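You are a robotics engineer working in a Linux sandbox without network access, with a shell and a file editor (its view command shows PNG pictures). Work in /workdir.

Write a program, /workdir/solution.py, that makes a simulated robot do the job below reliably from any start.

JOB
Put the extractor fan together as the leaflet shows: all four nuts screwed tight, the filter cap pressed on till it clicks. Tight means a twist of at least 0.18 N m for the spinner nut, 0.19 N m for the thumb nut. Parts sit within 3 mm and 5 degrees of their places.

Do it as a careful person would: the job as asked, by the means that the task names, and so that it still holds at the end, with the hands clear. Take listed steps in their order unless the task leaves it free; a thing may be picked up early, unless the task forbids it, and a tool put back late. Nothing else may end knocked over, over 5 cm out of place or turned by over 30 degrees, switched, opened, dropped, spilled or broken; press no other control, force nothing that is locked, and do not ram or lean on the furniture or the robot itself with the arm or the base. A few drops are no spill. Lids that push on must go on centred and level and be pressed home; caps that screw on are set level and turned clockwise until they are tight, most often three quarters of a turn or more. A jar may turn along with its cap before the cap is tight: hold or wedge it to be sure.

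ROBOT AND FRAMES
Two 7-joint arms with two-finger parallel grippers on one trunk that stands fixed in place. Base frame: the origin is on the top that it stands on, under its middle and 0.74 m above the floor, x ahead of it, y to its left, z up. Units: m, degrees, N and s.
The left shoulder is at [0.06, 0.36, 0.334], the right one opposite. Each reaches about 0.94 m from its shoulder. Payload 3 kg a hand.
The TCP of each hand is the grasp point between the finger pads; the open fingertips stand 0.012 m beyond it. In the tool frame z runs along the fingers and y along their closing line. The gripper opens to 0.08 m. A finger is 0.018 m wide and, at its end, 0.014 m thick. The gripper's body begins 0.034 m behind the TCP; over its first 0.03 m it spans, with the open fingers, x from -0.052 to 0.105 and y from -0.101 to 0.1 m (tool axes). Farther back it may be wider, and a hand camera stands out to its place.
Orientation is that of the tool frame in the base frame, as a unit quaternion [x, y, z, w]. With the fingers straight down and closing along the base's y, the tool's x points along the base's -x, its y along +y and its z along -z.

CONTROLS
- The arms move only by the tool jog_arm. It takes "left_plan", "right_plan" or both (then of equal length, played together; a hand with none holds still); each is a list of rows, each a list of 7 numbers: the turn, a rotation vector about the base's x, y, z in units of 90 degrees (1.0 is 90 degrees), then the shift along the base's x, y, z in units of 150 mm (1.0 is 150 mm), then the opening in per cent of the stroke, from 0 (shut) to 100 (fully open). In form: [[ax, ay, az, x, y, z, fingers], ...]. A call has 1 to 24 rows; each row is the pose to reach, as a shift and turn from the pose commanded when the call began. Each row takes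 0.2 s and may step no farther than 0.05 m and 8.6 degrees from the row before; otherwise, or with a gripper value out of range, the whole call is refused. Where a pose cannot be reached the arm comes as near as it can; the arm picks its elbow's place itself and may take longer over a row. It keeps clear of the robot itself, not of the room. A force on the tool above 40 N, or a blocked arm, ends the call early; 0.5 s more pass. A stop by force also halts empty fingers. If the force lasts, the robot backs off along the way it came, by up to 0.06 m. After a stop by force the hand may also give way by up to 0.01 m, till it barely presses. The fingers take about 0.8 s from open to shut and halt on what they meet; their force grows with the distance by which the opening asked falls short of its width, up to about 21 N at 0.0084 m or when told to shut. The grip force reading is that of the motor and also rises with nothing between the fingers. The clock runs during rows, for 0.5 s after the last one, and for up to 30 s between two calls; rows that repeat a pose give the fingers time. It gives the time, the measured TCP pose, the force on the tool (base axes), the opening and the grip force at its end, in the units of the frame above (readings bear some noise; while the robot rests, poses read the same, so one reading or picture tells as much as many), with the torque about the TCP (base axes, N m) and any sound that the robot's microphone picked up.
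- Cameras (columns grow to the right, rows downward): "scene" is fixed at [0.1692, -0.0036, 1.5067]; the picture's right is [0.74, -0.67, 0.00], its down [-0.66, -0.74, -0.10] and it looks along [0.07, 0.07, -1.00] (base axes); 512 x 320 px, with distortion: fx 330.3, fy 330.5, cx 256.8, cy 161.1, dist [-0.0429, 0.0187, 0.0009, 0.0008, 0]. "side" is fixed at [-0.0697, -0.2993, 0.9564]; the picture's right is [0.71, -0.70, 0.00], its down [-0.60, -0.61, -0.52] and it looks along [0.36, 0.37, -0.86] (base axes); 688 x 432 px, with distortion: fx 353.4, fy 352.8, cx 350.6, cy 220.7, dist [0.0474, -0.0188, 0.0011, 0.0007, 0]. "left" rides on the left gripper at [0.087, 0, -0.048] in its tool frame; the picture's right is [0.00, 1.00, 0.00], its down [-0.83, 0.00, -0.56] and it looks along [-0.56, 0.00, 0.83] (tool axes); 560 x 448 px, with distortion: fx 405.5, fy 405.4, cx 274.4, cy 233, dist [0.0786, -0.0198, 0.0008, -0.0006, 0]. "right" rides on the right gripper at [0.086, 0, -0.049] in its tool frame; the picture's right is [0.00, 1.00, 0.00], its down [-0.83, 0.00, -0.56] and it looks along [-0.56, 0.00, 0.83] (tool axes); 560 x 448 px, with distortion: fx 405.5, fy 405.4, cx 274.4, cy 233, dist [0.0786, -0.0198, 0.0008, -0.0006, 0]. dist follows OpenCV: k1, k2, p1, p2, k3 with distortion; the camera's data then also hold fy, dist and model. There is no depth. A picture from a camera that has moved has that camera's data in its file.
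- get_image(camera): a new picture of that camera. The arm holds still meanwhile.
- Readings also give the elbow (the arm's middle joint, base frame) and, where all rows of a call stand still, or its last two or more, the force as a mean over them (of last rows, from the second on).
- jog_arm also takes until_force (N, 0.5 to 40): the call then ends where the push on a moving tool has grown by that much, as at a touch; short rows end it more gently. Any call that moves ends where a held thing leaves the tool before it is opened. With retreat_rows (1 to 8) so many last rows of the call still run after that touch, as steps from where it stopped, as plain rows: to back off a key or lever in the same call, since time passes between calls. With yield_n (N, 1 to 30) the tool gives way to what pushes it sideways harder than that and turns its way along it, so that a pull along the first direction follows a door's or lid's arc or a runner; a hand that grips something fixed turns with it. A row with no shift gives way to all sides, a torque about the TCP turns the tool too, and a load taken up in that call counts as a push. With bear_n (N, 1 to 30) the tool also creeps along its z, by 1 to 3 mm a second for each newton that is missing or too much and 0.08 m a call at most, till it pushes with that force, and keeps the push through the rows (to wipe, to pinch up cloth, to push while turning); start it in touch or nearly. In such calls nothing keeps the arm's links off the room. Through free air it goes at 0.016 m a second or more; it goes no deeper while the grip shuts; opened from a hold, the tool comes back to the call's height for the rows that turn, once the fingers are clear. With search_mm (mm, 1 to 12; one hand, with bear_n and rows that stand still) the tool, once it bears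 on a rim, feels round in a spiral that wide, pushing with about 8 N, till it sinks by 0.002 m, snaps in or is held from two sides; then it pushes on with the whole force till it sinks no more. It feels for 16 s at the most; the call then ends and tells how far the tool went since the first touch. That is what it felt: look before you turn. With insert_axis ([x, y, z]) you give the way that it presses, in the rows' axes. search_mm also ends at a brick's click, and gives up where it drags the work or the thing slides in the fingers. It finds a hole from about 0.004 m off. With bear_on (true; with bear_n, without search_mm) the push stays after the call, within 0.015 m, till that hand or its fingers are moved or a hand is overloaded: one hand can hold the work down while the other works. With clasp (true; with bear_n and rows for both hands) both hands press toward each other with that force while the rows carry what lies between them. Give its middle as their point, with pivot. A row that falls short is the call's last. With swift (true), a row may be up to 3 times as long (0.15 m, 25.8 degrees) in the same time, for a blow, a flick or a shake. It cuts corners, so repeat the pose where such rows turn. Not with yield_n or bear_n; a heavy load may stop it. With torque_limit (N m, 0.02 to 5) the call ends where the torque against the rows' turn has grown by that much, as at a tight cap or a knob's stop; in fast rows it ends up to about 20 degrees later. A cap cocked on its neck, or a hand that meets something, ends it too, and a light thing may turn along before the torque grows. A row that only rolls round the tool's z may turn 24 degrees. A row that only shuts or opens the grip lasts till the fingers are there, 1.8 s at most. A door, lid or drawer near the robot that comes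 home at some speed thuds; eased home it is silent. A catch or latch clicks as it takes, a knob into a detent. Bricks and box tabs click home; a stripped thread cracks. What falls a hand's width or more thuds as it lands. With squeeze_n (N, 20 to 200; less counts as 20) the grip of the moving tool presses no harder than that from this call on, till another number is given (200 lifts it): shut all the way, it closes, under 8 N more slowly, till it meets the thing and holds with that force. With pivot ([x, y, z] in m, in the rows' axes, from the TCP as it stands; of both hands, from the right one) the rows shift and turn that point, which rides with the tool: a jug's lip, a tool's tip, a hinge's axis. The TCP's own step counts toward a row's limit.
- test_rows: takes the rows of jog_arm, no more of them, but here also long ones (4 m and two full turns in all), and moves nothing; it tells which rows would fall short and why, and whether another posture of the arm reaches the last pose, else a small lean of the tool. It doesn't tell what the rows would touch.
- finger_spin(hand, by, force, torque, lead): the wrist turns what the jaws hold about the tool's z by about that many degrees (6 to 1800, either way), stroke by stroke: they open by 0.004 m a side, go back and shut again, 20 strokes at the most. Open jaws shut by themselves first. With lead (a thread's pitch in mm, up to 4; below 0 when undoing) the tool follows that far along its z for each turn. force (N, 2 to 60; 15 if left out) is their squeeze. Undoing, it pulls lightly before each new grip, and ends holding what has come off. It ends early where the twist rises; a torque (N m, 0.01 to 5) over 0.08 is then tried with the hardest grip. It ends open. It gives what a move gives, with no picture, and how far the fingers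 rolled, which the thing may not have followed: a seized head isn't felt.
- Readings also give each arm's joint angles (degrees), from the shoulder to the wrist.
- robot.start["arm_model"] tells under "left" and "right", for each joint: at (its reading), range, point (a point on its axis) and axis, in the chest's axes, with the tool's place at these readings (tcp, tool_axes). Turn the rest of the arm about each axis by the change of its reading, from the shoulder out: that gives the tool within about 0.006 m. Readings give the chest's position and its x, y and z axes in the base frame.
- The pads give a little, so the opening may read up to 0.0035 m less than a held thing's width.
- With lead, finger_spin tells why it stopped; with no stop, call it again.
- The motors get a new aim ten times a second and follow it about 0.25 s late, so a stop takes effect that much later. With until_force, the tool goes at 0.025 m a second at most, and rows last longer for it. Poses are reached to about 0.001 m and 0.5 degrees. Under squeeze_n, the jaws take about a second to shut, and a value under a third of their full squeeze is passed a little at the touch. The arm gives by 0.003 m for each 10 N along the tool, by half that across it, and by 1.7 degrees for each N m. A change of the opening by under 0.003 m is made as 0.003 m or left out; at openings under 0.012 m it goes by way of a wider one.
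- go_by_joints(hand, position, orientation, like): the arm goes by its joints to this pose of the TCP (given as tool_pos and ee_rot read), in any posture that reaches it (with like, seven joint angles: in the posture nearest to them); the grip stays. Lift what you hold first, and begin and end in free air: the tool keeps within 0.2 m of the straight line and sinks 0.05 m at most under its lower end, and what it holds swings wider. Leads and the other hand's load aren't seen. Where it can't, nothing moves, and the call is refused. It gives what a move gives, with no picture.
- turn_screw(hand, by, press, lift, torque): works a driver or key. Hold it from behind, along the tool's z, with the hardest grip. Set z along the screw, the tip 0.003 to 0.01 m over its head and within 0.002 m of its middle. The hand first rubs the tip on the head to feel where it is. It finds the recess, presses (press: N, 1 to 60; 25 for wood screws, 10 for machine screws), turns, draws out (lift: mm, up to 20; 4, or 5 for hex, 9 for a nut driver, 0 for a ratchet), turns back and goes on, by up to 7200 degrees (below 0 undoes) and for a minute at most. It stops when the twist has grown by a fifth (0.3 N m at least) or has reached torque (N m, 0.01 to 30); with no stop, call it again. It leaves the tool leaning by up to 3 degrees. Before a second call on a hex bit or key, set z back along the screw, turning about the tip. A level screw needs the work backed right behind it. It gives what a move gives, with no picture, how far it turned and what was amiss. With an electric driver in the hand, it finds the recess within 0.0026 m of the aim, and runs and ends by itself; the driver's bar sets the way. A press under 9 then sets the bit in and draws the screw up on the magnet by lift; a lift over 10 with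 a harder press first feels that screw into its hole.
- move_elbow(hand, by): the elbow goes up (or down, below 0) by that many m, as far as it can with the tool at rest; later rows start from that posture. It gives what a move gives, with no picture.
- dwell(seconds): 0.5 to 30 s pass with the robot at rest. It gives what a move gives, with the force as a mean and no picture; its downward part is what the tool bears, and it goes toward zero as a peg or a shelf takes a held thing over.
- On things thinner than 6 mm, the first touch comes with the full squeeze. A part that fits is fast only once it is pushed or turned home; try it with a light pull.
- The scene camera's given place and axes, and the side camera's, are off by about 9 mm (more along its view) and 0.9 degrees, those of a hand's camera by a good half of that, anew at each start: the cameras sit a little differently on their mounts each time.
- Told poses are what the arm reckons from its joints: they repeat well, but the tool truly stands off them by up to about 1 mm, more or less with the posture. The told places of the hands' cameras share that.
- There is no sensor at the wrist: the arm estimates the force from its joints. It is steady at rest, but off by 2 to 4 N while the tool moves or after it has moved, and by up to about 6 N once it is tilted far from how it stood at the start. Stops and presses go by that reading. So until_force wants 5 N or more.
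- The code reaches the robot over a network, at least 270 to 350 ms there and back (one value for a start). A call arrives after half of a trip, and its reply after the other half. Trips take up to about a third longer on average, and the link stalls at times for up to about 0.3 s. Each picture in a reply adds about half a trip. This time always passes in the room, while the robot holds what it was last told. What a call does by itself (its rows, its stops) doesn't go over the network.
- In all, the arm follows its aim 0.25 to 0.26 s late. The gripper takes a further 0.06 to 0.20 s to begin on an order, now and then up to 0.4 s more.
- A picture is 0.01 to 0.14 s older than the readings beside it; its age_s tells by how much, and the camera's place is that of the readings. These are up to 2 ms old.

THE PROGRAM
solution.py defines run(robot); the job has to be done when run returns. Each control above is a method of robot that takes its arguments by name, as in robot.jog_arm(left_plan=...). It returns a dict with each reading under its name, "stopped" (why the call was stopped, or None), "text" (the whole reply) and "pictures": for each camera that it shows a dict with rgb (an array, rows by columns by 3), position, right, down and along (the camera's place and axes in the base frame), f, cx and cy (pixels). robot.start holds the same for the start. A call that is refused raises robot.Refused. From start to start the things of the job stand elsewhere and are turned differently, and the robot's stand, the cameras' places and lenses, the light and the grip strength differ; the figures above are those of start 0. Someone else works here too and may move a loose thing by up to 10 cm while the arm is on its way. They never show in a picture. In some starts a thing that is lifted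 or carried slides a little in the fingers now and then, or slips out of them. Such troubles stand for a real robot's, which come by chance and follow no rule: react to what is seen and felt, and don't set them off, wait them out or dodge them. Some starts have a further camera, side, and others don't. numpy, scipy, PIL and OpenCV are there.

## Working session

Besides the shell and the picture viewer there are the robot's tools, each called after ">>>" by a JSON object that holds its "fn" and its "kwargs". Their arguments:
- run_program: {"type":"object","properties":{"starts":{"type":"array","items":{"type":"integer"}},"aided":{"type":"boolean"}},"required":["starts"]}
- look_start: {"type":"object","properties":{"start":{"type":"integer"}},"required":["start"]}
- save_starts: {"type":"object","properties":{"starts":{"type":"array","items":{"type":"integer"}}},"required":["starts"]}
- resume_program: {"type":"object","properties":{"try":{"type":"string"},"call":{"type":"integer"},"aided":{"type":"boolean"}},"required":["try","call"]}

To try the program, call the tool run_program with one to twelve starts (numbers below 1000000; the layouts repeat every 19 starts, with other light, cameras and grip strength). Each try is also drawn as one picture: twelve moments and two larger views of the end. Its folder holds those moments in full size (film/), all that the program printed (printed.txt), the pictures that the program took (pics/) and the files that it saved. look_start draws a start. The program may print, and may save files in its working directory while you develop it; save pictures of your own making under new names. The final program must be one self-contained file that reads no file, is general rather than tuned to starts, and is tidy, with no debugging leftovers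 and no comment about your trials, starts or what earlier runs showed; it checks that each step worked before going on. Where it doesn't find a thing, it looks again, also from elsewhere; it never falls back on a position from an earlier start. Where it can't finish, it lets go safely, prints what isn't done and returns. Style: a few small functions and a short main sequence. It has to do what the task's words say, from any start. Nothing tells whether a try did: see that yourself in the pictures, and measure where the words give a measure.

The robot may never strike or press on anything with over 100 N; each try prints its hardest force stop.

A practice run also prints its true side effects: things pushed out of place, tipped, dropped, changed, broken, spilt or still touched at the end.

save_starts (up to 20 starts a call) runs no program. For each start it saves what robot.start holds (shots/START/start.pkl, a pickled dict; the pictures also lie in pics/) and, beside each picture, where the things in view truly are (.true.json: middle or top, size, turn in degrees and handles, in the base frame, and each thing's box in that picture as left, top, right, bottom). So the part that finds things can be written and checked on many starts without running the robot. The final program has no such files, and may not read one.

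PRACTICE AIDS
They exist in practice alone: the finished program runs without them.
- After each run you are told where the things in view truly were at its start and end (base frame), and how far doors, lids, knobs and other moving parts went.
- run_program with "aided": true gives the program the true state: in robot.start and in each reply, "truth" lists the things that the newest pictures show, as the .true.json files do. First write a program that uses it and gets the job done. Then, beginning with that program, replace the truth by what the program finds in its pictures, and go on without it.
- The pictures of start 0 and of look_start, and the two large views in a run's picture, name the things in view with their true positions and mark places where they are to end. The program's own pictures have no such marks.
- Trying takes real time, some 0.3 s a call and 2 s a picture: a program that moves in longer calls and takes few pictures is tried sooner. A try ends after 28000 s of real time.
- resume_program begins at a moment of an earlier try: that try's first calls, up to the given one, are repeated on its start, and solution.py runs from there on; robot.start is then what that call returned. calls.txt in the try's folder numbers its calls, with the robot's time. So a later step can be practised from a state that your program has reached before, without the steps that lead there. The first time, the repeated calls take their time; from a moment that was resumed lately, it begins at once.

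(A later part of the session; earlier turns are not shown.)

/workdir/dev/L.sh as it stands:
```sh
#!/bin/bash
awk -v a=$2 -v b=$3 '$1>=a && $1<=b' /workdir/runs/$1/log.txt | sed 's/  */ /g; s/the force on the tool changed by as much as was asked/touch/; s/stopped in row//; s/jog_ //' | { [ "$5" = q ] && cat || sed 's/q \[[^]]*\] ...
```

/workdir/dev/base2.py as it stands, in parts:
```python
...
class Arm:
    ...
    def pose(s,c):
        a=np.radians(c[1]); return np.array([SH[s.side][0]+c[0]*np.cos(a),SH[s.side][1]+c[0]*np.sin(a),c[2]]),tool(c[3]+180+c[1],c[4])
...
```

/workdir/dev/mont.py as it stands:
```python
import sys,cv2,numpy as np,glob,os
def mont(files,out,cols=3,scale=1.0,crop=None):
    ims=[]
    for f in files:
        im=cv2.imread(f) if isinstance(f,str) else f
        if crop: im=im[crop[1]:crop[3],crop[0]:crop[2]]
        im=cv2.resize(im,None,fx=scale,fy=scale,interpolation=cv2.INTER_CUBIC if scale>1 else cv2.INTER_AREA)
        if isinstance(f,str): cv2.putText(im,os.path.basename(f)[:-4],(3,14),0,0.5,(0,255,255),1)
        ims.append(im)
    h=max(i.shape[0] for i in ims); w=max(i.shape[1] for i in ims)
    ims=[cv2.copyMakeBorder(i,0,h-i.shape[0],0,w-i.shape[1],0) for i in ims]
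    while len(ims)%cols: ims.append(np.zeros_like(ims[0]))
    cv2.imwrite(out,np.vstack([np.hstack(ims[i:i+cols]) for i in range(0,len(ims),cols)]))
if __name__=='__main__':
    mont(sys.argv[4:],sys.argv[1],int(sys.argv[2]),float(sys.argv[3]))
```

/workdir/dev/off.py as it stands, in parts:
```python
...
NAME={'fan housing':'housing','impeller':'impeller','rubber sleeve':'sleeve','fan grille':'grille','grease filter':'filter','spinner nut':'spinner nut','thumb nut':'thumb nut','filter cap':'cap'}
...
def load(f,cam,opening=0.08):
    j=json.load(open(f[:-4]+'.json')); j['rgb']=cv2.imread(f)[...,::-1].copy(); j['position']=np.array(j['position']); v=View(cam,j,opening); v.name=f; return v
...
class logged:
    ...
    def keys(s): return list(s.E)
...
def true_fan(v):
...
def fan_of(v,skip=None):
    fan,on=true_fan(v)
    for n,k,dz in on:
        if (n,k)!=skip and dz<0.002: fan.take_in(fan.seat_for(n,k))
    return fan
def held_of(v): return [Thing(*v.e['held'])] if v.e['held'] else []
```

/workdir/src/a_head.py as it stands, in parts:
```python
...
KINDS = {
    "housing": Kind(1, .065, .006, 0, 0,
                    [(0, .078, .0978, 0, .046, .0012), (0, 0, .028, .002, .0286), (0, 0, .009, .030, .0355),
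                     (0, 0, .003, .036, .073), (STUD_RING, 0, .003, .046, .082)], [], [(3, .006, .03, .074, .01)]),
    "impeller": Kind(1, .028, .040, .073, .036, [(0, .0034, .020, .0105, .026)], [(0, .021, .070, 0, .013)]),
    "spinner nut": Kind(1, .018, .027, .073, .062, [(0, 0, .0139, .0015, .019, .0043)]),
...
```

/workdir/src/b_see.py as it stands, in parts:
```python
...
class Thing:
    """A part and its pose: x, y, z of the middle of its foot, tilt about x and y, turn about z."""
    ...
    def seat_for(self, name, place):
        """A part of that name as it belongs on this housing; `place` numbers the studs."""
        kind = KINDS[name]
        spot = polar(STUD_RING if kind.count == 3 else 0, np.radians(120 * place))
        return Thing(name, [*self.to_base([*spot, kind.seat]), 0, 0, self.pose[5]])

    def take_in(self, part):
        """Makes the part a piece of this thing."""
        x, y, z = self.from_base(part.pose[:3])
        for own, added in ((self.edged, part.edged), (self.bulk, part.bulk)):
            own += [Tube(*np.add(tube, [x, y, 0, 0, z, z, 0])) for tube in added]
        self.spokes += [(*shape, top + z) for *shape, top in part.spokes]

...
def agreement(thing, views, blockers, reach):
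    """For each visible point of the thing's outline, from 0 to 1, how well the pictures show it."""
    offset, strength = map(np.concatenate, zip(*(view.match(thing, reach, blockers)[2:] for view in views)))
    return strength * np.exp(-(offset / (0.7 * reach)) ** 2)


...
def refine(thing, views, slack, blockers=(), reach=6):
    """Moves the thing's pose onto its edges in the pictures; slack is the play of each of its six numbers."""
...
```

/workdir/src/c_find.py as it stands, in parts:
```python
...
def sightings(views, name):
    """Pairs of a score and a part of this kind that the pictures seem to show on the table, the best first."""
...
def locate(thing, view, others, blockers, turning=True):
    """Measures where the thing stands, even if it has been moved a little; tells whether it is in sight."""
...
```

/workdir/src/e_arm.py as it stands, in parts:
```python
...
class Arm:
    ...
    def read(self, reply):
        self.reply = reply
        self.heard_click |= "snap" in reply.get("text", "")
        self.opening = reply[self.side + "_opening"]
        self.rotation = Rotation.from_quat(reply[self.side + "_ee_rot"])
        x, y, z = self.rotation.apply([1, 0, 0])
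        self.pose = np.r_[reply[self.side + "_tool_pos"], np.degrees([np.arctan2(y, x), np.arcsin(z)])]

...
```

```bash
cd /workdir; grep -H "passed its limit" runs/0{19,20,21}_*/log.txt | sed 's/  */ /g' | cut -c1-300; python3 - <<'E'
import pickle
s=pickle.load(open('/workdir/shots/0/start.pkl','rb'))
for j in s['arm_model']['right']['joints'] if 'joints' in s['arm_model']['right'] else s['arm_model']['right']: print(j)
E
```

```text
runs/021_start50/log.txt: 207 628.5 r jog_ {'until_force': 8} [ 0.4791 -0.1824 0.0655] w 0.0168 F [-0.7, -1.4, 1.6] q [ 10 17 12 145 -10 19 -80] ['stopped in row 12 (right hand): the force on the tool passed its limit at 40 N (the readings are from after the stop)']
runs/021_start55/log.txt: 254 773.9 r fing {'by': 800, 'lead': 1.0, 'torque': 0.22} [ 0.3021 -0.0877 0.0834] w 0.0247 F [-0.2, -1.7, -1.7] q [ 20 4 26 162 -10 14 -20] ['stopped: the force on the tool passed its limit at 40 N (the readings are from after the stop)', 'fingers rolled: 594.0', 'strokes:
runs/021_start60/log.txt: 503 1641.4 l jog_ {'until_force': 8} [0.3222 0.0135 0.1182] w 0.0 F [0.4, -0.7, 1.0] q [ 29 6 23 150 -6 25 -43] ['stopped in row 7 (left hand): the force on the tool passed its limit at 40 N (the readings are from after the stop)']
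at
range
point
axis
slides
tcp
tool_axes
```

```bash
cd /workdir; bash dev/L.sh 021_start50 198 214 260 q;  bash dev/L.sh 021_start60 490 512 260 q; python3 - <<'E'
import pickle
s=pickle.load(open('/workdir/shots/0/start.pkl','rb'))
print(s['arm_model']['right']['range'])
E
```

```text
 198 610.6 . r [0.2986 0.1851 0.0378] w 0.0347 F [0.8, -2.4, 1.6] q [ 47 38 19 115 -23 31 -28] 
 199 612.7 r {'until_force': 8} [0.2984 0.1865 0.0194] w 0.0347 F [-0.6, -1.5, 1.7] q [ 48 40 18 114 -24 29 -27] 
 200 614.1 . r [0.2985 0.1864 0.0194] w 0.0143 F [-0.5, -1.5, 1.6] q [ 48 40 18 114 -24 29 -27] 
 201 615.6 . r [0.2985 0.1862 0.0442] w 0.0143 F [-0.5, -0.9, -0.9] q [ 46 37 19 115 -23 32 -28] 
 202 615.6 PLAN sleeve ('right', array([ 0.455, 22.983, 0.065, 87.017, 0. ]))
 203 621.8 . r [ 0.479 -0.1823 0.1369] w 0.0143 F [-0.2, -1.4, 0.0] q [ 4 6 18 146 -3 29 -85] 
 204 623.1 . r [ 0.4788 -0.1821 0.1368] w 0.0143 F [-0.5, -1.3, 0.2] q [ 4 5 18 146 -3 28 -85] 
 205 623.1 HELD sleeve err [-0.1 -0.3] dz -0.4 tilt 0
 205 623.1 LOC housing [ 0.4111 -0.1265 -0.6868] sup 0.61 n 644 err [-0.9 0.5] dz 0.5 tilt 0 yaw 0.7
 206 625.2 . r [ 0.4795 -0.182 0.1101] w 0.0144 F [-1.1, -1.2, 0.6] q [ 5 10 17 146 -7 24 -82] 
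 207 628.5 r {'until_force': 8} [ 0.4791 -0.1824 0.0655] w 0.0168 F [-0.7, -1.4, 1.6] q [ 10 17 12 145 -10 19 -80] [' 12 (right hand): the force on the tool passed its limit at 40 N (the readings are from after the stop)']
 208 629.8 . r [ 0.4791 -0.1824 0.0654] w 0.0348 F [0.1, -1.2, 0.3] q [ 10 17 12 145 -10 19 -80] 
 209 631.0 . r [ 0.4795 -0.1824 0.1353] w 0.0348 F [-1.2, -1.4, -1.7] q [ 6 6 16 146 -3 28 -85] 
 210 631.0 LOC housing [ 0.4112 -0.1265 -0.6916] sup 0.62 n 764 err [-0.8 0.5] dz 0.5 tilt 0 yaw 0.4
 210 631.0 INSPECT sleeve -0.1 0.64 err [-0. 0.4] dz -0.0 tilt 0
 210 631.0 DONE 8 left
 211 637.8 . r [ 0.4185 -0.3916 0.4799] w 0.0348 F [1.9, -0.9, -2.4] q [-18 -13 12 109 1 118 -2] 
 212 637.8 PLAN sleeve ('left', array([ 0.415, -5.767, 0.019, -4.233, 0. ]))
 213 637.8 PLAN sleeve ('left', array([ 0.415, -5.767, 0.019, -4.233, 0. ]))
 214 642.4 . l [0.473 0.3185 0.1183] w 0.0354 F [2.8, 0.1, 1.8] q [ -3 3 8 154 -1 24 -4] 

 490 1620.8 l {'until_force': 8} [0.4995 0.2932 0.0156] w 0.0667 F [0.2, -0.5, 1.6] q [ 9 25 -1 145 1 10 -22] 
 491 1622.8 . l [0.4993 0.2931 0.0152] w 0.049 F [0.3, -0.6, 1.5] q [ 9 25 0 145 1 10 -22] 
 492 1624.2 . l [0.4998 0.2942 0.0398] w 0.049 F [-0.3, -0.2, -0.2] q [ 10 20 -1 146 1 14 -22] 
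 493 1624.2 PLAN cap ('left', array([ 0.433, -52.842, 0.103, -47.158, 0. ]))
 494 1629.5 . l [0.3219 0.0149 0.1467] w 0.049 F [1.5, -0.3, -0.6] q [ 30 1 22 150 0 29 -47] 
 495 1629.5 HELD cap err [-0.1 -0.1] dz 0.0 tilt 0
 495 1629.5 LOC housing [ 0.3218 0.0129 -1.0733] sup 0.43 n 1316 err [-1.2 -0.1] dz 0.5 tilt 0 yaw -0.5
 496 1631.2 . l [0.3215 0.0127 0.119 ] w 0.049 F [1.0, 0.1, 0.8] q [ 30 6 22 150 -5 25 -44] 
 497 1633.3 l {'until_force': 8} [0.3222 0.0123 0.1038] w 0.049 F [-1.3, -0.6, -0.9] q [ 31 9 21 150 -8 22 -41] ['heard: snap', ' 6 (left hand): touch']
 498 1634.7 . l [0.3222 0.0124 0.1047] w 0.067 F [0.6, 0.2, 0.2] q [ 31 8 21 150 -8 23 -41] 
 499 1635.9 . l [0.3217 0.0128 0.174 ] w 0.067 F [1.9, -0.5, -0.1] q [ 30 -4 24 149 2 34 -49] 
 500 1635.9 LOC housing [ 0.322 0.0128 -1.0733] sup 0.50 n 1361 err [-1. -0.2] dz 0.5 tilt 0 yaw -0.5
 500 1635.9 INSPECT cap 1.5 0.88 err [ 0. -0.2] dz 0.5 tilt 0
 501 1638.3 . l [0.3217 0.0128 0.1745] w 0.0 F [1.6, -0.5, 0.1] q [ 30 -4 24 149 2 34 -49] 
 502 1639.3 . l [0.3221 0.012 0.1359] w 0.0 F [1.2, -0.5, -0.4] q [ 29 3 23 150 -3 28 -45] 
 503 1641.4 l {'until_force': 8} [0.3222 0.0135 0.1182] w 0.0 F [0.4, -0.7, 1.0] q [ 29 6 23 150 -6 25 -43] [' 7 (left hand): the force on the tool passed its limit at 40 N (the readings are from after the stop)']
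 504 1644.2 l {'bear_n': 28} [0.3223 0.0135 0.1181] w 0.0 F [-5.9, 7.5, 26.1] q [ 29 6 23 150 -6 25 -43] 
 505 1645.2 . l [0.3222 0.0135 0.1182] w 0.0 F [0.6, 3.9, 8.6] q [ 29 6 23 150 -6 25 -43] 
 506 1647.2 . l [0.322 0.0135 0.1181] w 0.0676 F [0.8, -0.5, 0.3] q [ 29 6 23 150 -6 25 -43] 
 507 1648.4 . l [0.3215 0.0131 0.185 ] w 0.0676 F [0.1, -0.4, -0.3] q [ 29 -5 24 149 4 36 -50] 
 508 1648.4 LOC housing [ 0.3216 0.0127 -1.0733] sup 0.53 n 1336 err [-1.4 -0.3] dz 0.5 tilt 0 yaw -0.5
 508 1648.4 INSPECT cap 1.4 0.88 err [-0.4 -0.3] dz 0.5 tilt 0
 508 1648.4 DONE 0 left
 509 1654.3 . l [0.3753 0.4869 0.4804] w 0.0676 F [0.7, -1.8, 0.7] q [-13 -16 -8 112 -1 118 2] 
 509 1654.3 END real 3271 cpu 195

[[-164.0, 164.0], [-99.0, 99.0], [-164.0, 164.0], [6.0, 174.0], [-164.0, 164.0], [-33.0, 179.0], [-209.0, 119.0]]
```

```bash
cd /workdir; bash dev/L.sh 021_start53 194 205 220 q;  bash dev/L.sh 021_start54 172 215 220 q
```

```text
 194 542.6 . r [ 0.4773 -0.1187 0.1334] w 0.0355 F [2.3, -0.4, -0.6] q [ 30 9 0 141 -1 29 -90] 
 195 542.6 LOC housing [ 0.3895 -0.1137 -0.078 ] sup 0.47 n 797 err [-0.5 0.3] dz 0.5 tilt 0 yaw -0.5
 195 542.6 INSPECT sleeve 0.4 0.37 err [-0.8 0.4] dz -0.0 tilt 0
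 195 542.6 DONE 8 left
 196 549.5 . r [ 0.4266 -0.3798 0.4697] w 0.0355 F [1.3, -0.2, -2.3] q [ 3 -13 -4 110 -3 114 -3] 
 197 550.6 . r [ 0.419 -0.391 0.4799] w 0.0355 F [2.6, 1.3, -3.2] q [ 1 -12 -6 109 -1 118 1] 
 198 550.6 PLAN sleeve ('left', array([ 0.295, 36.313, 0.019, -46.313, 0. ]))
 199 550.6 PLAN sleeve ('left', array([ 0.295, 36.313, 0.019, -46.313, 0. ]))
 200 555.6 . l [0.2973 0.5346 0.1187] w 0.0348 F [0.0, -1.3, 0.5] q [ -4 -17 -42 174 -32 22 -26] 
 201 555.6 LOC sleeve [0.297 0.5345 0. ] sup 0.84 n 119 err [-1. -0.5] dz 0.0 tilt 0
 202 557.6 . l [0.2969 0.5347 0.067 ] w 0.0348 F [-0.9, 0.8, -0.4] q [ 14 2 -46 173 13 6 -56] 
 202 557.6 MISHAP the left arm did not get through: None
 203 562.6 . l [0.3756 0.486 0.4798] w 0.0348 F [-2.1, 0.8, 1.1] q [ -7 -17 -13 112 -2 118 4] 
 204 564.4 . l [0.5244 0.4854 0.4198] w 0.0795 F [-2.2, -0.1, -0.3] q [ -4 2 -11 100 0 103 0] 

 172 513.7 . l [0.3435 0.0037 0.0776] w 0.0447 F [1.2, 0.0, -1.0] q [ -4 25 49 142 -41 30 -120] 
 173 515.0 . l [0.344 0.0033 0.1476] w 0.0447 F [0.6, 0.3, -0.7] q [ -22 13 70 144 -22 35 -134] 
 174 518.1 . l go_b [0.3443 0.003 0.1473] w 0.0447 F [-0.1, 1.1, -0.7] q [ 49 4 2 145 1 32 -150] 
 175 518.1 LOC housing [ 0.3415 0.0037 -0.0537] sup 0.50 n 898 err [-0.5 0.7] dz 0.5 tilt 0 yaw 4.9
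 175 518.1 INSPECT spinner nut -0.5 0.47 err [-0.5 0.7] dz -0.0 tilt 0
 175 518.1 DONE 9 left
 176 518.1 PLAN sleeve ('left', array([ 0.373, 0.155, 0.019, -30.155, 0. ]))
 177 518.1 PLAN sleeve ('left', array([ 0.373, 0.155, 0.019, -30.155, 0. ]))
 178 526.5 . l [0.4315 0.3615 0.1189] w 0.0348 F [0.8, -1.2, -0.5] q [ 20 -3 -20 162 -2 21 -29] 
 179 527.8 . l [0.4334 0.3606 0.1191] w 0.0348 F [1.7, -0.2, 0.4] q [ 19 -3 -20 161 -3 22 -28] 
 180 527.8 LOC sleeve [0.4326 0.3613 0. ] sup 0.83 n 119 err [-1.4 0.3] dz 0.0 tilt 0
 181 530.0 . l [0.4324 0.3615 0.0594] w 0.0348 F [1.0, -0.2, -0.7] q [ 21 11 -17 159 16 11 -42] 
 182 530.0 LOC sleeve [ 0.3505 0.3483 -0. ] sup 0.77 n 179 err [-0.5 0.3] dz -0.0 tilt 0
 183 530.0 PLAN sleeve ('left', array([ 0.291, -2.315, 0.019, -47.685, 0. ]))
 184 534.2 . l [0.3507 0.3483 0.1189] w 0.0348 F [1.7, 0.6, -0.2] q [ 44 -21 -55 173 -43 25 -19] 
 185 534.2 LOC sleeve [ 0.3497 0.348 -0. ] sup 0.84 n 119 err [-1.3 -0. ] dz -0.0 tilt 0
 186 536.6 . l [0.3501 0.3486 0.0729] w 0.0348 F [0.3, 0.7, 0.0] q [ 73 -3 -79 174 -24 8 -32] 
 186 536.6 MISHAP the left arm did not get through: None
 187 541.5 . l [0.3752 0.4868 0.4803] w 0.0348 F [-1.1, 0.1, -0.9] q [ 27 -22 -40 112 -6 118 14] 
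 188 544.0 . l go_b [0.375 0.4865 0.4798] w 0.0348 F [-2.5, 0.5, -0.3] q [-22 -16 0 112 0 118 0] 
 189 545.9 . l [0.5241 0.4839 0.4208] w 0.08 F [-0.1, 0.5, -0.7] q [-18 2 3 100 0 103 0] 
 191 549.2 . l [0.5227 0.173 0.4196] w 0.08 F [-1.4, 0.3, 0.3] q [ 3 6 21 96 -2 104 1] 
 193 551.6 . l [0.3715 0.1421 0.4498] w 0.08 F [-0.6, -0.1, 0.9] q [ 8 -10 25 110 2 114 -4] 
 195 556.4 . l [0.4171 0.4904 0.4509] w 0.08 F [0.9, 1.4, -0.4] q [-29 -28 2 128 14 88 56] 
 197 559.6 . l [0.3758 0.4873 0.4799] w 0.08 F [-0.1, 1.0, -1.8] q [-18 -16 -4 112 0 117 1] 
 199 563.6 . r [ 0.3005 -0.0156 0.4492] w 0.08 F [-0.1, 0.9, -2.7] q [ 24 -2 31 102 0 115 -1] 
 201 565.9 . r [ 0.447 -0.0123 0.4202] w 0.08 F [-0.8, 1.1, -2.5] q [ 19 11 25 90 -3 105 3] 
 203 568.8 . r [ 0.5231 -0.2363 0.4209] w 0.08 F [-0.1, 1.3, -1.1] q [ 4 2 12 100 0 103 0] 
 205 571.5 . r [ 0.4183 -0.3913 0.4794] w 0.08 F [-0.4, 1.7, -0.7] q [ -6 -13 1 109 0 117 0] 
 206 571.5 SURVEY [('housing', [0.342, 0.004]), ('cap', [0.45, 0.483]), ('grille', [0.208, 0.588]), ('sleeve', [0.35, 0.348]), ('sleeve', [0.369, 0.626]), ('sleeve', [0.424, 0.415]), ('thumb nut', [0.481, -0.113]), ('fil
 207 571.5 PLAN sleeve ('right', array([ 0.509, 43.622, 0.065, 46.378, 0. ]))
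 208 600.4 . r [ 0.4296 -0.0083 0.1371] w 0.08 F [-0.5, -1.0, -1.3] q [ 20 14 23 135 -10 33 -39] 
 209 600.4 LOC housing [ 0.3415 0.0045 -0.1377] sup 0.51 n 715 err [-0.5 1.5] dz 0.5 tilt 0 yaw 0.1
 210 600.4 LOC housing [ 0.3416 0.0045 -0.1396] sup 0.43 n 769 err [-0.4 1.5] dz 0.5 tilt 0 yaw 0.0
 210 600.4 INSPECT sleeve 8.4 0.29 err [ 77.7 -355.7] dz -46.0 tilt 0
 210 600.4 MISHAP the sleeve is not seen in its place
 211 607.9 . r [ 0.4185 -0.3918 0.4801] w 0.08 F [-1.2, 2.4, -1.9] q [ -9 -13 3 109 0 118 -1] 
 212 609.8 . l [0.5239 0.4839 0.4194] w 0.08 F [-1.6, 0.9, -1.5] q [-14 3 -1 100 0 103 0] 
 214 613.1 . l [0.5229 0.1724 0.4198] w 0.08 F [-1.1, 2.0, 0.7] q [ 6 6 17 96 -1 103 1] 
```

```bash
cd /workdir; cat > dev/t20.py <<'E'
exec(open('/workdir/dev/off.py').read())
import time,re,collections
rng=np.random.default_rng(0); out=collections.defaultdict(list)
def scores(seat,fan,view,bl):
    guesses=[Thing(seat.name,seat.pose+[0,0,rise,0,0,0]) for rise in np.arange(0,seat.travel,0.003)]
    sc=[refine(g,[view],[.0002,.0002,.003,0,0,.003],[fan]+bl,reach=4) for g in guesses]
    g=guesses[int(np.argmax(sc))]
    own=agreement(g,[view],[fan]+bl,1.5)
    a=agreement(fan,[view],bl,1.5); b=agreement(fan,[view],bl+[g],1.5)
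    hid=(a.sum()-b.sum())/max(len(a)-len(b),1)
    return max(sc),hid,len(own),len(a)-len(b),g.pose[2]-seat.pose[2]
R=[]
for s in sys.argv[2:]:
    V=logged(f'runs/{s}'); L=open(f'runs/{s}/log.txt').read()
    ns=[int(n) for n in re.findall(r'^ *(\d+) +[\d.]+ LOC housing',L,re.M)]
    for n in ns:
        v=V[n]; name=v.e['wanted'][0]
        if v.e['bench'] is None or not any(t['name']=='fan housing' for t in v.e['truth']): continue
        true,on=true_fan(v)
        k=int(np.argmin([np.linalg.norm(true.seat_for(name,k).xy-v.tcp[:2]) for k in range(3)])) if KINDS[name].count==3 else 0
        if np.linalg.norm(true.seat_for(name,k).xy-v.tcp[:2])>0.02 or v.tcp[2]>0.22: continue
        if v.e['held'] and name in('impeller','grille','filter'): continue
        fan=fan_of(v,(name,k)); dz=[d for a,b,d in on if (a,b)==(name,k)]
        whole=deepcopy(fan); whole.pose+=[*rng.normal(0,.0005,2),0,0,0,0]
        bl=held_of(v)
        whole.take_in(whole.seat_for(name,k)); locate(whole,v,[],bl,fan.seat_for(name,k).at_studs); fan.pose=whole.pose
        R.append((s,n,name,dz[0] if dz else None,*scores(fan.seat_for(name,k),fan,v,bl)))
        nxt={'spinner nut':None,'thumb nut':'filter'}.get(name)
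        if name=='thumb nut' and dz and len(v.e['wanted'])==3:
            fan=fan_of(v); locate(fan,v,[],[]); R.append((s,n,'filter',None,*scores(fan.seat_for('filter',0),fan,v,[])))
        if name=='grille' and dz:
            fan=fan_of(v); locate(fan,v,[],[]); R.append((s,n,'filter',None,*scores(fan.seat_for('filter',0),fan,v,[])))
        if name=='spinner nut' and dz and dz[0]<.002:
            fan=fan_of(v); locate(fan,v,[],[]); R.append((s,n,'grille',None,*scores(fan.seat_for('grille',0),fan,v,[])))
pickle.dump(R,open(f'tmp/t20_{sys.argv[1]}.pkl','wb'))
E
(python3 dev/t20.py a 021_start{46,49,50,51,52,53} & python3 dev/t20.py b 021_start{54,55,56,57,59,60}; wait) 2>&1 | tail; cat > dev/t20b.py <<'E'
import pickle,collections,glob
R=sum((pickle.load(open(f,'rb')) for f in glob.glob('/workdir/tmp/t20_*.pkl')),[])
out=collections.defaultdict(list)
for s,n,name,dz,sc,hid,a,b,r in R: out[name,dz is not None].append((sc,hid,b,(r-dz)*1000 if dz is not None else 0,s[-2:],n))
for k in sorted(out):
    L=sorted(out[k],reverse=not k[1])
    print(k,len(L),' '.join(f"{a:.2f}/{b:.2f}({c})" for a,b,c,*_ in L[:12]))
    if k[1]: print('    dz err',sorted(round(l[3],1) for l in L if abs(l[3])>1.2),'hid max',max(l[1] for l in L).round(2))
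    else: print('    hid min',min(l[1] for l in L).round(2))
E
python3 dev/t20b.py
```

```text
('cap', False) 14 0.47/0.33(333) 0.46/0.33(331) 0.43/0.48(265) 0.42/0.32(337) 0.41/0.29(346) 0.39/0.33(325) 0.36/0.33(323) 0.34/0.18(333) 0.34/0.57(348) 0.33/0.65(379) 0.23/0.66(519) 0.23/0.65(518)
    hid min 0.18
('cap', True) 18 0.76/0.01(478) 0.78/0.02(462) 0.85/0.03(355) 0.86/0.02(352) 0.87/0.04(365) 0.87/0.02(344) 0.88/0.02(356) 0.88/0.02(367) 0.89/0.02(363) 0.90/0.02(349) 0.91/0.02(354) 0.91/0.01(367)
    dz err [np.float64(1.2), np.float64(1.4)] hid max 0.04
('filter', False) 34 0.31/0.61(752) 0.30/0.60(754) 0.28/0.71(1159) 0.27/0.76(858) 0.27/0.74(810) 0.26/0.72(1090) 0.26/0.65(1300) 0.24/0.72(1219) 0.23/0.55(1945) 0.23/0.59(1439) 0.22/0.64(1974) 0.22/0.72(1447)
    hid min 0.48
('filter', True) 8 0.73/0.06(1859) 0.73/0.05(1873) 0.74/0.05(1829) 0.75/0.05(1889) 0.76/0.04(1844) 0.80/0.06(1847) 0.81/0.05(1825) 0.84/0.05(1829)
    dz err [] hid max 0.06
('grille', False) 21 0.09/0.51(462) 0.08/0.59(470) 0.08/0.49(506) 0.08/0.50(483) 0.08/0.60(470) 0.07/0.53(530) 0.07/0.44(632) 0.07/0.54(535) 0.07/0.52(534) 0.07/0.59(490) 0.07/0.54(547) 0.07/0.56(596)
    hid min 0.37
('grille', True) 10 0.68/0.09(659) 0.71/0.09(643) 0.71/0.09(518) 0.72/0.08(616) 0.75/0.10(517) 0.75/0.12(551) 0.76/0.09(581) 0.76/0.11(618) 0.76/0.09(532) 0.76/0.10(662)
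    dz err [] hid max 0.12
('impeller', False) 26 0.18/0.59(863) 0.17/0.58(620) 0.16/0.65(585) 0.16/0.71(596) 0.15/0.71(622) 0.15/0.62(577) 0.14/0.69(625) 0.14/0.40(602) 0.13/0.68(867) 0.13/0.61(595) 0.13/0.65(655) 0.12/0.57(920)
    hid min 0.33
('impeller', True) 12 0.53/0.09(561) 0.54/0.14(604) 0.56/0.10(539) 0.60/0.12(539) 0.61/0.13(568) 0.61/0.12(566) 0.62/0.09(555) 0.64/0.09(586) 0.65/0.12(556) 0.67/0.12(566) 0.68/0.12(571) 0.69/0.10(564)
    dz err [] hid max 0.14
('sleeve', False) 46 0.43/0.12(9) 0.39/0.87(111) 0.39/0.86(110) 0.38/0.81(111) 0.37/0.85(112) 0.37/0.81(111) 0.37/0.86(110) 0.35/0.83(112) 0.35/0.84(110) 0.34/0.83(112) 0.34/0.83(112) 0.28/0.70(110)
    hid min 0.12
('sleeve', True) 30 0.64/0.07(78) 0.64/0.11(77) 0.65/0.06(77) 0.65/0.07(89) 0.66/0.01(72) 0.68/0.09(78) 0.69/0.06(74) 0.70/0.06(79) 0.72/0.07(72) 0.72/0.12(75) 0.75/0.02(73) 0.76/0.05(72)
    dz err [np.float64(-1.7), np.float64(-1.5), np.float64(-1.2)] hid max 0.13
('spinner nut', False) 23 0.11/0.69(103) 0.09/0.39(122) 0.08/0.68(103) 0.08/0.66(103) 0.08/0.56(116) 0.08/0.60(104) 0.07/0.55(98) 0.07/0.67(108) 0.06/0.63(114) 0.06/0.52(102) 0.05/0.65(101) 0.05/0.60(101)
    hid min 0.39
('spinner nut', True) 28 0.33/0.02(101) 0.34/0.01(91) 0.35/0.01(104) 0.37/0.00(103) 0.39/0.00(98) 0.40/0.00(88) 0.40/0.00(98) 0.41/0.01(89) 0.42/0.00(82) 0.43/0.00(88) 0.43/0.00(80) 0.43/0.01(106)
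    dz err [np.float64(-1.8), np.float64(-1.6), np.float64(-1.5), np.float64(-1.4), np.float64(-1.3), np.float64(-1.2)] hid max 0.04
('thumb nut', False) 41 0.27/0.71(124) 0.26/0.50(133) 0.24/0.60(158) 0.24/0.03(85) 0.24/0.72(145) 0.23/0.53(135) 0.19/0.41(144) 0.18/0.67(144) 0.17/0.47(159) 0.17/0.46(127) 0.16/0.48(129) 0.16/0.40(136)
    hid min 0.0
('thumb nut', True) 78 0.29/0.07(121) 0.35/0.08(146) 0.37/0.08(130) 0.38/0.09(130) 0.38/0.16(110) 0.38/0.12(135) 0.39/0.06(137) 0.40/0.07(128) 0.41/0.11(114) 0.42/0.12(109) 0.42/0.20(112) 0.43/0.13(144)
    dz err [np.float64(-2.7), np.float64(-2.3), np.float64(-2.1), np.float64(-2.0), np.float64(-2.0), np.float64(-1.9), np.float64(-1.9), np.float64(-1.7), np.float64(-1.7), np.float64(-1.6), np.float64(-1.6), np.float64(-1.5), np.float64(-1.5), np.float64(-1.4), np.float64(-1.4), np.float64(-1.3), np.float64(-1.3)] hid max 0.34
```

```bash
cd /workdir; bash dev/L.sh 021_start49 232 247 200;  bash dev/L.sh 021_start49 262 285 200; bash dev/L.sh 021_start50 350 366 300; bash dev/L.sh 021_start57 165 173 300; grep SURVEY runs/021_start57/log.txt runs/021_start50/log.txt | cut -c1-420 | head -12
```

```text
 232 612.5 . l go_b [0.3065 0.5804 0.0959] w 0.0586 F [-1.2, 0.5, -0.4]  
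 233 612.5 PLAN grille ('left', array([ 0.33 , 41.794, 0.024, -51.794, 0. ]))
 234 615.0 . l [0.3049 0.5798 0.1241] w 0.0586 F [0.3, -0.4, 1.0]  
 235 615.0 LOC grille [0.3058 0.5792 4.9845] sup 0.62 n 2218 err [-0.4 -0.3] dz -0.0 tilt 0 yaw 0.6
 236 617.6 . l [0.3067 0.5791 0.0644] w 0.0586 F [0.1, 0.2, 0.2]  
 237 617.6 LOC grille [0.3066 0.5794 4.9833] sup 0.41 n 2214 err [ 0.4 -0.2] dz -0.0 tilt 0 yaw 0.5
 238 620.0 . l [0.3063 0.5793 0.0437] w 0.0586 F [-0.4, 0.3, 1.4]  
 239 622.0 l {'until_force': 8} [0.307 0.5794 0.0239] w 0.0586 F [-0.5, 0.1, -0.6]  
 240 623.7 . l [0.307 0.5793 0.0239] w 0.0394 F [-0.7, 0.2, -0.7]  
 241 625.1 . l [0.3058 0.5796 0.0495] w 0.0394 F [0.0, 0.2, 0.5]  
 242 625.1 PLAN grille ('left', array([ 0.453, -53.504, 0.09 , -73.452, 0. ]))
 243 631.1 . l [0.4484 0.2443 0.1375] w 0.0394 F [0.1, -0.7, 0.0]  
 244 634.7 . l [ 0.3296 -0.0044 0.1419] w 0.0394 F [-0.4, -0.6, -0.1]  
 245 634.7 HELD grille err [0.3 0.1] dz -0.0 tilt 0 yaw 0.1
 245 634.7 LOC housing [ 0.3287 -0.0037 -1.2532] sup 0.23 n 604 err [-0.3 -0.7] dz 0.5 tilt 0 yaw 0.2
 245 634.7 MISHAP the fan is not where it was
 246 652.4 . l [ 0.3293 -0.0037 0.1918] w 0.0394 F [-0.6, -1.9, -1.5]  
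 247 652.4 PLAN grille ('left', array([ 0.332, -20.839, 0.024, -49.161, 0. ]))

 263 686.9 . r [ 0.3003 -0.0156 0.4493] w 0.0798 F [0.2, 0.7, -2.8]  
 265 689.0 . r [ 0.4474 -0.0121 0.4205] w 0.0798 F [-0.6, 1.8, -2.2]  
 267 691.6 . r [ 0.523 -0.2357 0.4194] w 0.0798 F [-1.3, 0.7, -0.9]  
 269 694.3 . r [ 0.4183 -0.3918 0.4804] w 0.0798 F [-0.6, 1.4, -1.3]  
 270 694.3 SURVEY [('housing', [0.329, -0.002]), ('grille', [0.368, 0.241]), ('thumb nut', [0.497, -0.004]), ('cap', [0.54, 0.689]), ('thumb nut', [0.462, 0.098]), ('thumb nut', [0.585, -0.002]), ('fi
 271 694.3 PLAN grille ('left', array([ 0.451, -53.451, 0.09 , -66.549, 0. ]))
 272 730.5 . l [ 0.3279 -0.0023 0.1415] w 0.08 F [-0.6, 0.0, 0.3]  
 273 730.5 LOC housing [ 0.3287 -0.0039 -1.2555] sup 0.41 n 993 err [-0.3 -0.9] dz 0.5 tilt 0 yaw 0.1
 274 730.5 LOC housing [ 0.3284 -0.0039 -1.2527] sup 0.12 n 2743 err [-0.6 -0.9] dz 0.5 tilt 0 yaw 0.2
 274 730.5 INSPECT grille None 0.05 err [ -41.1 -245.8] dz -66.0 tilt 0 yaw -56.8
 275 764.8 . l [0.4011 0.4455 0.4612] w 0.08 F [-1.0, 0.2, 0.1]  
 276 766.0 . l [0.3749 0.487 0.48 ] w 0.08 F [0.7, 0.7, 1.4]  
 277 766.0 PLAN grille ('right', array([ 0.675, 62.879, 0.024, 47.121, 0. ]))
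 278 766.0 PLAN grille ('right', array([ 0.675, 62.879, 0.024, 47.121, 0. ]))
 279 772.3 . r [0.4115 0.1861 0.1804] w 0.0577 F [0.2, 0.6, -1.7]  
 280 773.9 . r [0.3681 0.2416 0.1249] w 0.0577 F [0.3, 0.5, -0.9]  
 281 773.9 LOC grille [ 0.3674 0.243 -0.2576] sup 0.64 n 2290 err [-2.1 1.2] dz -0.0 tilt 0 yaw 0.2
 282 776.4 . r [0.3682 0.2432 0.0637] w 0.0577 F [0.0, 1.1, -1.6]  
 283 776.4 LOC grille [ 0.3678 0.2433 -0.2548] sup 0.32 n 2312 err [-1.7 1.5] dz -0.0 tilt 0 yaw 0.4
 284 806.4 . r [0.367 0.243 0.044] w 0.0577 F [0.3, 0.6, -1.6]  
 285 808.4 r {'until_force': 8} [0.368 0.2429 0.0239] w 0.0577 F [0.1, 1.1, -2.5]  

 350 1188.0 . r [ 0.4189 -0.391 0.4801] w 0.08 F [1.3, 0.7, -1.3]  
 351 1188.0 SURVEY [('housing', [0.406, -0.125]), ('cap', [0.455, 0.635]), ('thumb nut', [0.471, 0.021]), ('filter', [0.18, -0.095]), ('thumb nut', [0.354, -0.466])] wall 0.79 [array([ 0.0025, 0.0032, 0.0148, 0.0028, 0.0101, -0.0057]), array([ 0.0007, 0.0052, 0.0011, -0.0064, 0.0205, -0.0009])]
 352 1188.0 PLAN thumb nut ('left', array([ 0.574, -62.865, 0.087, -47.135, 0. ]))
 353 1211.8 . l [ 0.3716 -0.0985 0.1626] w 0.08 F [1.8, 0.7, 2.3]  
 354 1213.4 . l [ 0.3214 -0.1504 0.134 ] w 0.08 F [2.3, -1.0, 0.8]  
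 355 1213.4 LOC housing [ 0.4062 -0.127 -0.7466] sup 0.46 n 1260 err [-0.8 -2. ] dz 0.5 tilt 0 yaw 0.2
 356 1213.4 LOC housing [ 0.4061 -0.127 -0.7557] sup 0.47 n 1318 err [-0.9 -2. ] dz 0.5 tilt 0 yaw -0.3
 356 1213.4 INSPECT thumb nut -0.8 0.34 err [-1.1 -1.3] dz -0.0 tilt 0
 357 1218.4 . l [ 0.3224 -0.1522 0.1014] w 0.043 F [1.2, -1.7, 0.7]  
 358 1220.2 l {'until_force': 8} [ 0.3214 -0.1523 0.0855] w 0.043 F [2.2, -0.9, 1.2]  
 359 1221.7 . l [ 0.3216 -0.1522 0.0857] w 0.0246 F [2.5, 0.6, 2.9]  
 360 1223.8 . l [ 0.3228 -0.1524 0.086 ] w 0.0246 F [4.2, -0.5, 2.0]  
 361 1237.5 l fing {'by': 1700, 'lead': 1.0, 'torque': 0.22} [ 0.3232 -0.1523 0.086 ] w 0.0389 F [1.1, 0.4, 1.0]  ['fingers rolled: 32.0', 'strokes: 2', 'stopped: the twist at the wrist rose to the torque asked for']
 362 1238.8 . l [ 0.3232 -0.1523 0.086 ] w 0.0429 F [0.9, 0.5, 1.0]  
 363 1240.2 . l [ 0.3228 -0.1525 0.156 ] w 0.0429 F [1.3, 0.4, 0.6]  
 364 1240.2 LOC housing [ 0.406 -0.1265 -0.7596] sup 0.60 n 1874 err [ 0. -1.5] dz 0.5 tilt 0 yaw -0.5
 364 1240.2 INSPECT thumb nut -0.9 0.32 err [-0.4 -0.5] dz -0.0 tilt 0
 364 1240.2 DONE 3 left
 364 1240.2 PLAN thumb nut None
 364 1240.2 PLAN thumb nut None
 364 1240.2 MISHAP no thumb nut is in sight and in reach
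 365 1248.5 . l [0.4625 0.3583 0.4333] w 0.0429 F [2.8, 0.5, 1.1]  
 366 1250.6 . l [0.3741 0.4881 0.4798] w 0.0429 F [2.1, -1.5, 1.1]  

 165 482.4 l {'until_force': 8} [ 0.2847 -0.0601 0.0643] w 0.017 F [-0.6, -0.3, 1.3]  [' 12 (left hand): touch']
 166 483.8 . l [ 0.2847 -0.0601 0.0643] w 0.0348 F [-0.7, -0.1, 0.9]  
 167 485.0 . l [ 0.2846 -0.0598 0.1344] w 0.0348 F [0.3, -0.3, 0.8]  
 168 485.0 LOC housing [ 0.3575 -0.0117 -0.4644] sup 0.46 n 598 err [-1.5 0.3] dz 0.5 tilt 0 yaw 0.4
 168 485.0 INSPECT sleeve 0.1 0.68 err [-1. -0.1] dz -0.0 tilt 0
 168 485.0 DONE 7 left
 169 485.0 test: left hand would fall short: row 7, 8, 9 (row 7: joint 7 at its end (1 is at the shoulder); short by 0.022 m and 55.0 degrees; another posture of the arm reaches the last pose)
 170 485.0 test: left hand would fall short: row 7, 8, 9 (row 7: joint 7 at its end (1 is at the shoulder); short by 0.019 m and 49.0 degrees; another posture of the arm reaches the last pose)
 171 485.0 test: left hand would fall short: row 7, 8, 9, 10 (row 7: joint 7 at its end (1 is at the shoulder); short by 0.016 m and 52.0 degrees; another posture of the arm reaches the last pose)
 172 485.0 test: left hand would fall short: row 7, 8, 9 (row 7: joint 7 at its end (1 is at the shoulder); short by 0.023 m and 58.0 degrees; another posture of the arm reaches the last pose)
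 172 485.0 PLAN sleeve None
 172 485.0 MISHAP no sleeve is in sight and in reach
 173 493.4 . l [0.4168 0.4153 0.4521] w 0.0348 F [0.8, -3.3, 1.6]  

runs/021_start57/log.txt:  54  120.8 SURVEY [('housing', [0.276, 0.308]), ('grille', [0.183, 0.514]), ('cap', [0.362, 0.525]), ('sleeve', [0.422, 0.716]), ('thumb nut', [0.433, 0.25]), ('thumb nut', [0.39, -0.238]), ('sleeve', [0.463, 0.15]), ('thumb nut', [0.437, 0.0]), ('sleeve', [0.423, 0.13]), ('filter', [0.131, -0.149]), ('impeller', [0.172, 0.107]), ('spinner nut', [0.466, 0.342])] wall 0.792 [array([ 0.0003, -
runs/021_start57/log.txt: 193  524.2 SURVEY [('housing', [0.358, -0.011]), ('grille', [0.183, 0.514]), ('cap', [0.362, 0.525]), ('sleeve', [0.422, 0.716]), ('thumb nut', [0.39, -0.238]), ('thumb nut', [0.433, 0.25]), ('thumb nut', [0.512, -0.101]), ('filter', [0.131, -0.15])] wall 0.792 [array([ 0.0003, -0.0001,  0.0006, -0.0014, -0.0034, -0.006 ]), array([-0.0047, -0.0038, -0.0012, -0.0062, -0.0016, -0.0131])]
runs/021_start57/log.txt: 216  589.8 SURVEY [('housing', [0.358, -0.011]), ('grille', [0.183, 0.514]), ('cap', [0.362, 0.525]), ('thumb nut', [0.39, -0.239]), ('sleeve', [0.422, 0.716]), ('thumb nut', [0.433, 0.25]), ('thumb nut', [0.512, -0.102]), ('filter', [0.131, -0.15])] wall 0.792 [array([ 0.0003, -0.0001,  0.0006, -0.0014, -0.0034, -0.006 ]), array([-0.0047, -0.0038, -0.0012, -0.0062, -0.0016, -0.0131])]
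runs/021_start57/log.txt: 355 1184.3 SURVEY [('housing', [0.351, -0.008]), ('cap', [0.362, 0.525]), ('thumb nut', [0.433, 0.25]), ('filter', [0.131, -0.149]), ('thumb nut', [0.354, -0.466])] wall 0.792 [array([ 0.0003, -0.0001,  0.0006, -0.0014, -0.0034, -0.006 ]), array([-0.0047, -0.0038, -0.0012, -0.0062, -0.0016, -0.0131])]
runs/021_start50/log.txt:  53  119.3 SURVEY [('housing', [0.293, 0.338]), ('grille', [0.232, 0.609]), ('sleeve', [0.473, 0.318]), ('thumb nut', [0.42, 0.175]), ('sleeve', [0.446, 0.512]), ('thumb nut', [0.471, 0.021]), ('sleeve', [0.298, 0.186]), ('filter', [0.18, -0.096]), ('cap', [0.455, 0.635]), ('thumb nut', [0.285, 0.076]), ('spinner nut', [0.46, -0.105]), ('impeller', [0.124, 0.117])] wall 0.79 [array([ 0.0025,
runs/021_start50/log.txt:  77  190.9 SURVEY [('housing', [0.293, 0.339]), ('grille', [0.232, 0.609]), ('sleeve', [0.473, 0.318]), ('sleeve', [0.299, 0.186]), ('thumb nut', [0.42, 0.175]), ('thumb nut', [0.471, 0.021]), ('cap', [0.455, 0.635]), ('filter', [0.18, -0.096]), ('sleeve', [0.446, 0.512]), ('thumb nut', [0.285, 0.076]), ('spinner nut', [0.468, -0.174]), ('impeller', [0.124, 0.117])] wall 0.79 [array([ 0.0025
runs/021_start50/log.txt: 179  550.7 SURVEY [('housing', [0.412, -0.126]), ('sleeve', [0.473, 0.318]), ('grille', [0.232, 0.609]), ('thumb nut', [0.42, 0.175]), ('sleeve', [0.298, 0.187]), ('sleeve', [0.446, 0.513]), ('thumb nut', [0.471, 0.022]), ('cap', [0.455, 0.635]), ('filter', [0.18, -0.096]), ('thumb nut', [0.285, 0.076]), ('spinner nut', [0.374, -0.637])] wall 0.79 [array([ 0.0025,  0.0032,  0.0148,  0.0028, 
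runs/021_start50/log.txt: 351 1188.0 SURVEY [('housing', [0.406, -0.125]), ('cap', [0.455, 0.635]), ('thumb nut', [0.471, 0.021]), ('filter', [0.18, -0.095]), ('thumb nut', [0.354, -0.466])] wall 0.79 [array([ 0.0025,  0.0032,  0.0148,  0.0028,  0.0101, -0.0057]), array([ 0.0007,  0.0052,  0.0011, -0.0064,  0.0205, -0.0009])]
runs/021_start50/log.txt: 384 1279.9 SURVEY [('housing', [0.405, -0.125]), ('filter', [0.18, -0.095]), ('thumb nut', [0.471, 0.021]), ('cap', [0.455, 0.635])] wall 0.79 [array([ 0.0025,  0.0032,  0.0148,  0.0028,  0.0101, -0.0057]), array([ 0.0007,  0.0052,  0.0011, -0.0064,  0.0205, -0.0009])]
runs/021_start50/log.txt: 407 1341.9 SURVEY [('housing', [0.406, -0.125]), ('cap', [0.455, 0.635]), ('thumb nut', [0.471, 0.022]), ('filter', [0.18, -0.096])] wall 0.79 [array([ 0.0025,  0.0032,  0.0148,  0.0028,  0.0101, -0.0057]), array([ 0.0007,  0.0052,  0.0011, -0.0064,  0.0205, -0.0009])]
runs/021_start50/log.txt: 431 1405.8 SURVEY [('housing', [0.405, -0.125]), ('thumb nut', [0.471, 0.021]), ('cap', [0.455, 0.635]), ('filter', [0.18, -0.096])] wall 0.79 [array([ 0.0025,  0.0032,  0.0148,  0.0028,  0.0101, -0.0057]), array([ 0.0007,  0.0052,  0.0011, -0.0064,  0.0205, -0.0009])]
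runs/021_start50/log.txt: 454 1468.0 SURVEY [('housing', [0.405, -0.125]), ('cap', [0.455, 0.635]), ('thumb nut', [0.471, 0.021]), ('filter', [0.18, -0.096])] wall 0.79 [array([ 0.0025,  0.0032,  0.0148,  0.0028,  0.0101, -0.0057]), array([ 0.0007,  0.0052,  0.0011, -0.0064,  0.0205, -0.0009])]
```

```bash
cd /workdir; cat > dev/t21.py <<'E'
exec(open('/workdir/dev/off.py').read())
import re,collections
R=[]
for s in sys.argv[2:]:
    V=logged(f'runs/{s}'); L=open(f'runs/{s}/log.txt').read()
    K=V.keys()
    for j,n in enumerate([int(n) for n in re.findall(r'^ *(\d+) +[\d.]+ SURVEY',L,re.M)][:3]):
        ks=K[:9] if j==0 else [k for k in K if k<=n][-9:]
        views=[V[k] for k in ks]
        T={}
        for v in views:
            for t in v.e['truth']:
                if t['name'] in NAME: T[t['name'],tuple(np.round(t['centre'],2))]=t
        T=list(T.values())
        H=[t for t in T if t['name']=='fan housing'][0]
        for name in KINDS:
            got=[]
            for sc,th in sightings(views,name):
                d=[(np.linalg.norm(th.xy-t['centre'][:2]),NAME[t['name']],t['foot_top_z'][0]) for t in T]
                mine=[x for x in d if x[1]==name and x[0]<0.015 and x[2]<0.01]
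                other=[x for x in d if x[0]<Thing(x[1],[0,0]).radius+th.radius-0.02]
                R.append((s,n,name,sc,'true' if mine else 'onpart' if other else 'false',th.xy.round(3)))
pickle.dump(R,open(f'tmp/t21_{sys.argv[1]}.pkl','wb'))
E
(python3 dev/t21.py a 021_start{46,49,50,51,52,53} & python3 dev/t21.py b 021_start{54,55,56,57,59,60}; wait) 2>&1 | tail; python3 - <<'E'
import pickle,collections,glob
R=sum((pickle.load(open(f,'rb')) for f in glob.glob('/workdir/tmp/t21_*.pkl')),[])
out=collections.defaultdict(list)
for s,n,name,sc,k,xy in R: out[name,k].append((sc,s[-2:],n,xy))
for k in sorted(out):
    L=sorted(out[k],key=lambda l:l[0],reverse=k[1]!='true')
    print(k,len(L),' '.join(f"{l[0]:.2f}({l[1]})" for l in L[:8]), L[0][2:])
E
```

```text
('cap', 'false') 167 0.67(51) 0.60(50) 0.58(60) 0.57(51) 0.55(51) 0.55(50) 0.54(50) 0.52(60) (149, array([ 0.221, -0.391]))
('cap', 'onpart') 71 0.22(52) 0.22(52) 0.20(52) 0.20(59) 0.19(52) 0.19(60) 0.19(55) 0.18(52) (54, array([ 0.243, -0.003]))
('cap', 'true') 34 0.64(50) 0.66(49) 0.66(50) 0.67(49) 0.67(50) 0.67(46) 0.67(46) 0.68(46) (179, array([0.455, 0.635]))
('filter', 'false') 43 0.12(50) 0.11(46) 0.10(55) 0.10(55) 0.10(46) 0.09(55) 0.08(46) 0.08(49) (179, array([-0.   , -0.019]))
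('filter', 'onpart') 36 0.16(50) 0.14(50) 0.14(59) 0.10(60) 0.09(57) 0.09(49) 0.09(46) 0.09(51) (77, array([0.299, 0.305]))
('filter', 'true') 34 0.56(57) 0.58(57) 0.59(57) 0.60(49) 0.63(50) 0.64(53) 0.64(53) 0.65(53) (193, array([ 0.131, -0.15 ]))
('grille', 'false') 16 0.06(54) 0.06(54) 0.05(52) 0.05(59) 0.05(54) 0.05(55) 0.04(46) 0.04(46) (141, array([ 0.603, -0.283]))
('grille', 'onpart') 3 0.05(51) 0.04(46) 0.04(50) (54, array([0.164, 0.041]))
('grille', 'true') 185 0.61(56) 0.61(56) 0.61(56) 0.61(56) 0.61(56) 0.61(56) 0.62(56) 0.62(56) (53, array([0.211, 0.62 ]))
('housing', 'false') 304 0.17(59) 0.15(59) 0.15(52) 0.15(52) 0.15(50) 0.14(52) 0.14(54) 0.14(54) (54, array([0.618, 0.356]))
('housing', 'onpart') 2 0.08(55) 0.07(55) (340, array([ 0.153, -0.09 ]))
('housing', 'true') 34 0.36(59) 0.42(49) 0.43(57) 0.44(57) 0.44(55) 0.46(52) 0.47(55) 0.47(60) (324, array([ 0.358, -0.02 ]))
('impeller', 'onpart') 12 0.32(46) 0.29(46) 0.21(54) 0.15(56) 0.14(57) 0.14(53) 0.13(51) 0.13(57) (134, array([ 0.382, -0.089]))
('impeller', 'true') 17 0.50(50) 0.52(59) 0.52(50) 0.56(46) 0.57(49) 0.58(57) 0.58(51) 0.60(52) (53, array([0.124, 0.117]))
('sleeve', 'false') 53 0.28(49) 0.27(57) 0.26(46) 0.26(46) 0.25(46) 0.25(51) 0.25(51) 0.25(53) (270, array([ 0.358, -0.112]))
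('sleeve', 'true') 76 0.56(56) 0.56(56) 0.57(56) 0.59(56) 0.60(53) 0.63(53) 0.64(56) 0.64(57) (93, array([0.426, 0.622]))
('spinner nut', 'false') 123 0.38(52) 0.37(50) 0.36(55) 0.36(60) 0.35(59) 0.35(55) 0.35(56) 0.35(59) (84, array([ 0.374, -0.638]))
('spinner nut', 'onpart') 197 0.38(46) 0.37(53) 0.37(46) 0.36(54) 0.36(51) 0.35(50) 0.35(50) 0.35(46) (174, array([0.347, 0.142]))
('spinner nut', 'true') 20 0.32(46) 0.36(46) 0.39(46) 0.41(57) 0.49(49) 0.52(59) 0.56(54) 0.56(53) (53, array([0.181, 0.28 ]))
('thumb nut', 'false') 136 0.42(49) 0.41(50) 0.39(50) 0.38(49) 0.38(55) 0.38(50) 0.38(60) 0.37(57) (54, array([ 0.354, -0.365]))
('thumb nut', 'onpart') 93 0.38(54) 0.36(54) 0.36(54) 0.34(57) 0.34(55) 0.33(51) 0.33(60) 0.33(50) (141, array([0.2  , 0.502]))
('thumb nut', 'true') 92 0.54(53) 0.55(53) 0.55(46) 0.56(53) 0.57(53) 0.57(59) 0.58(53) 0.58(46) (79, array([0.37 , 0.087]))
```

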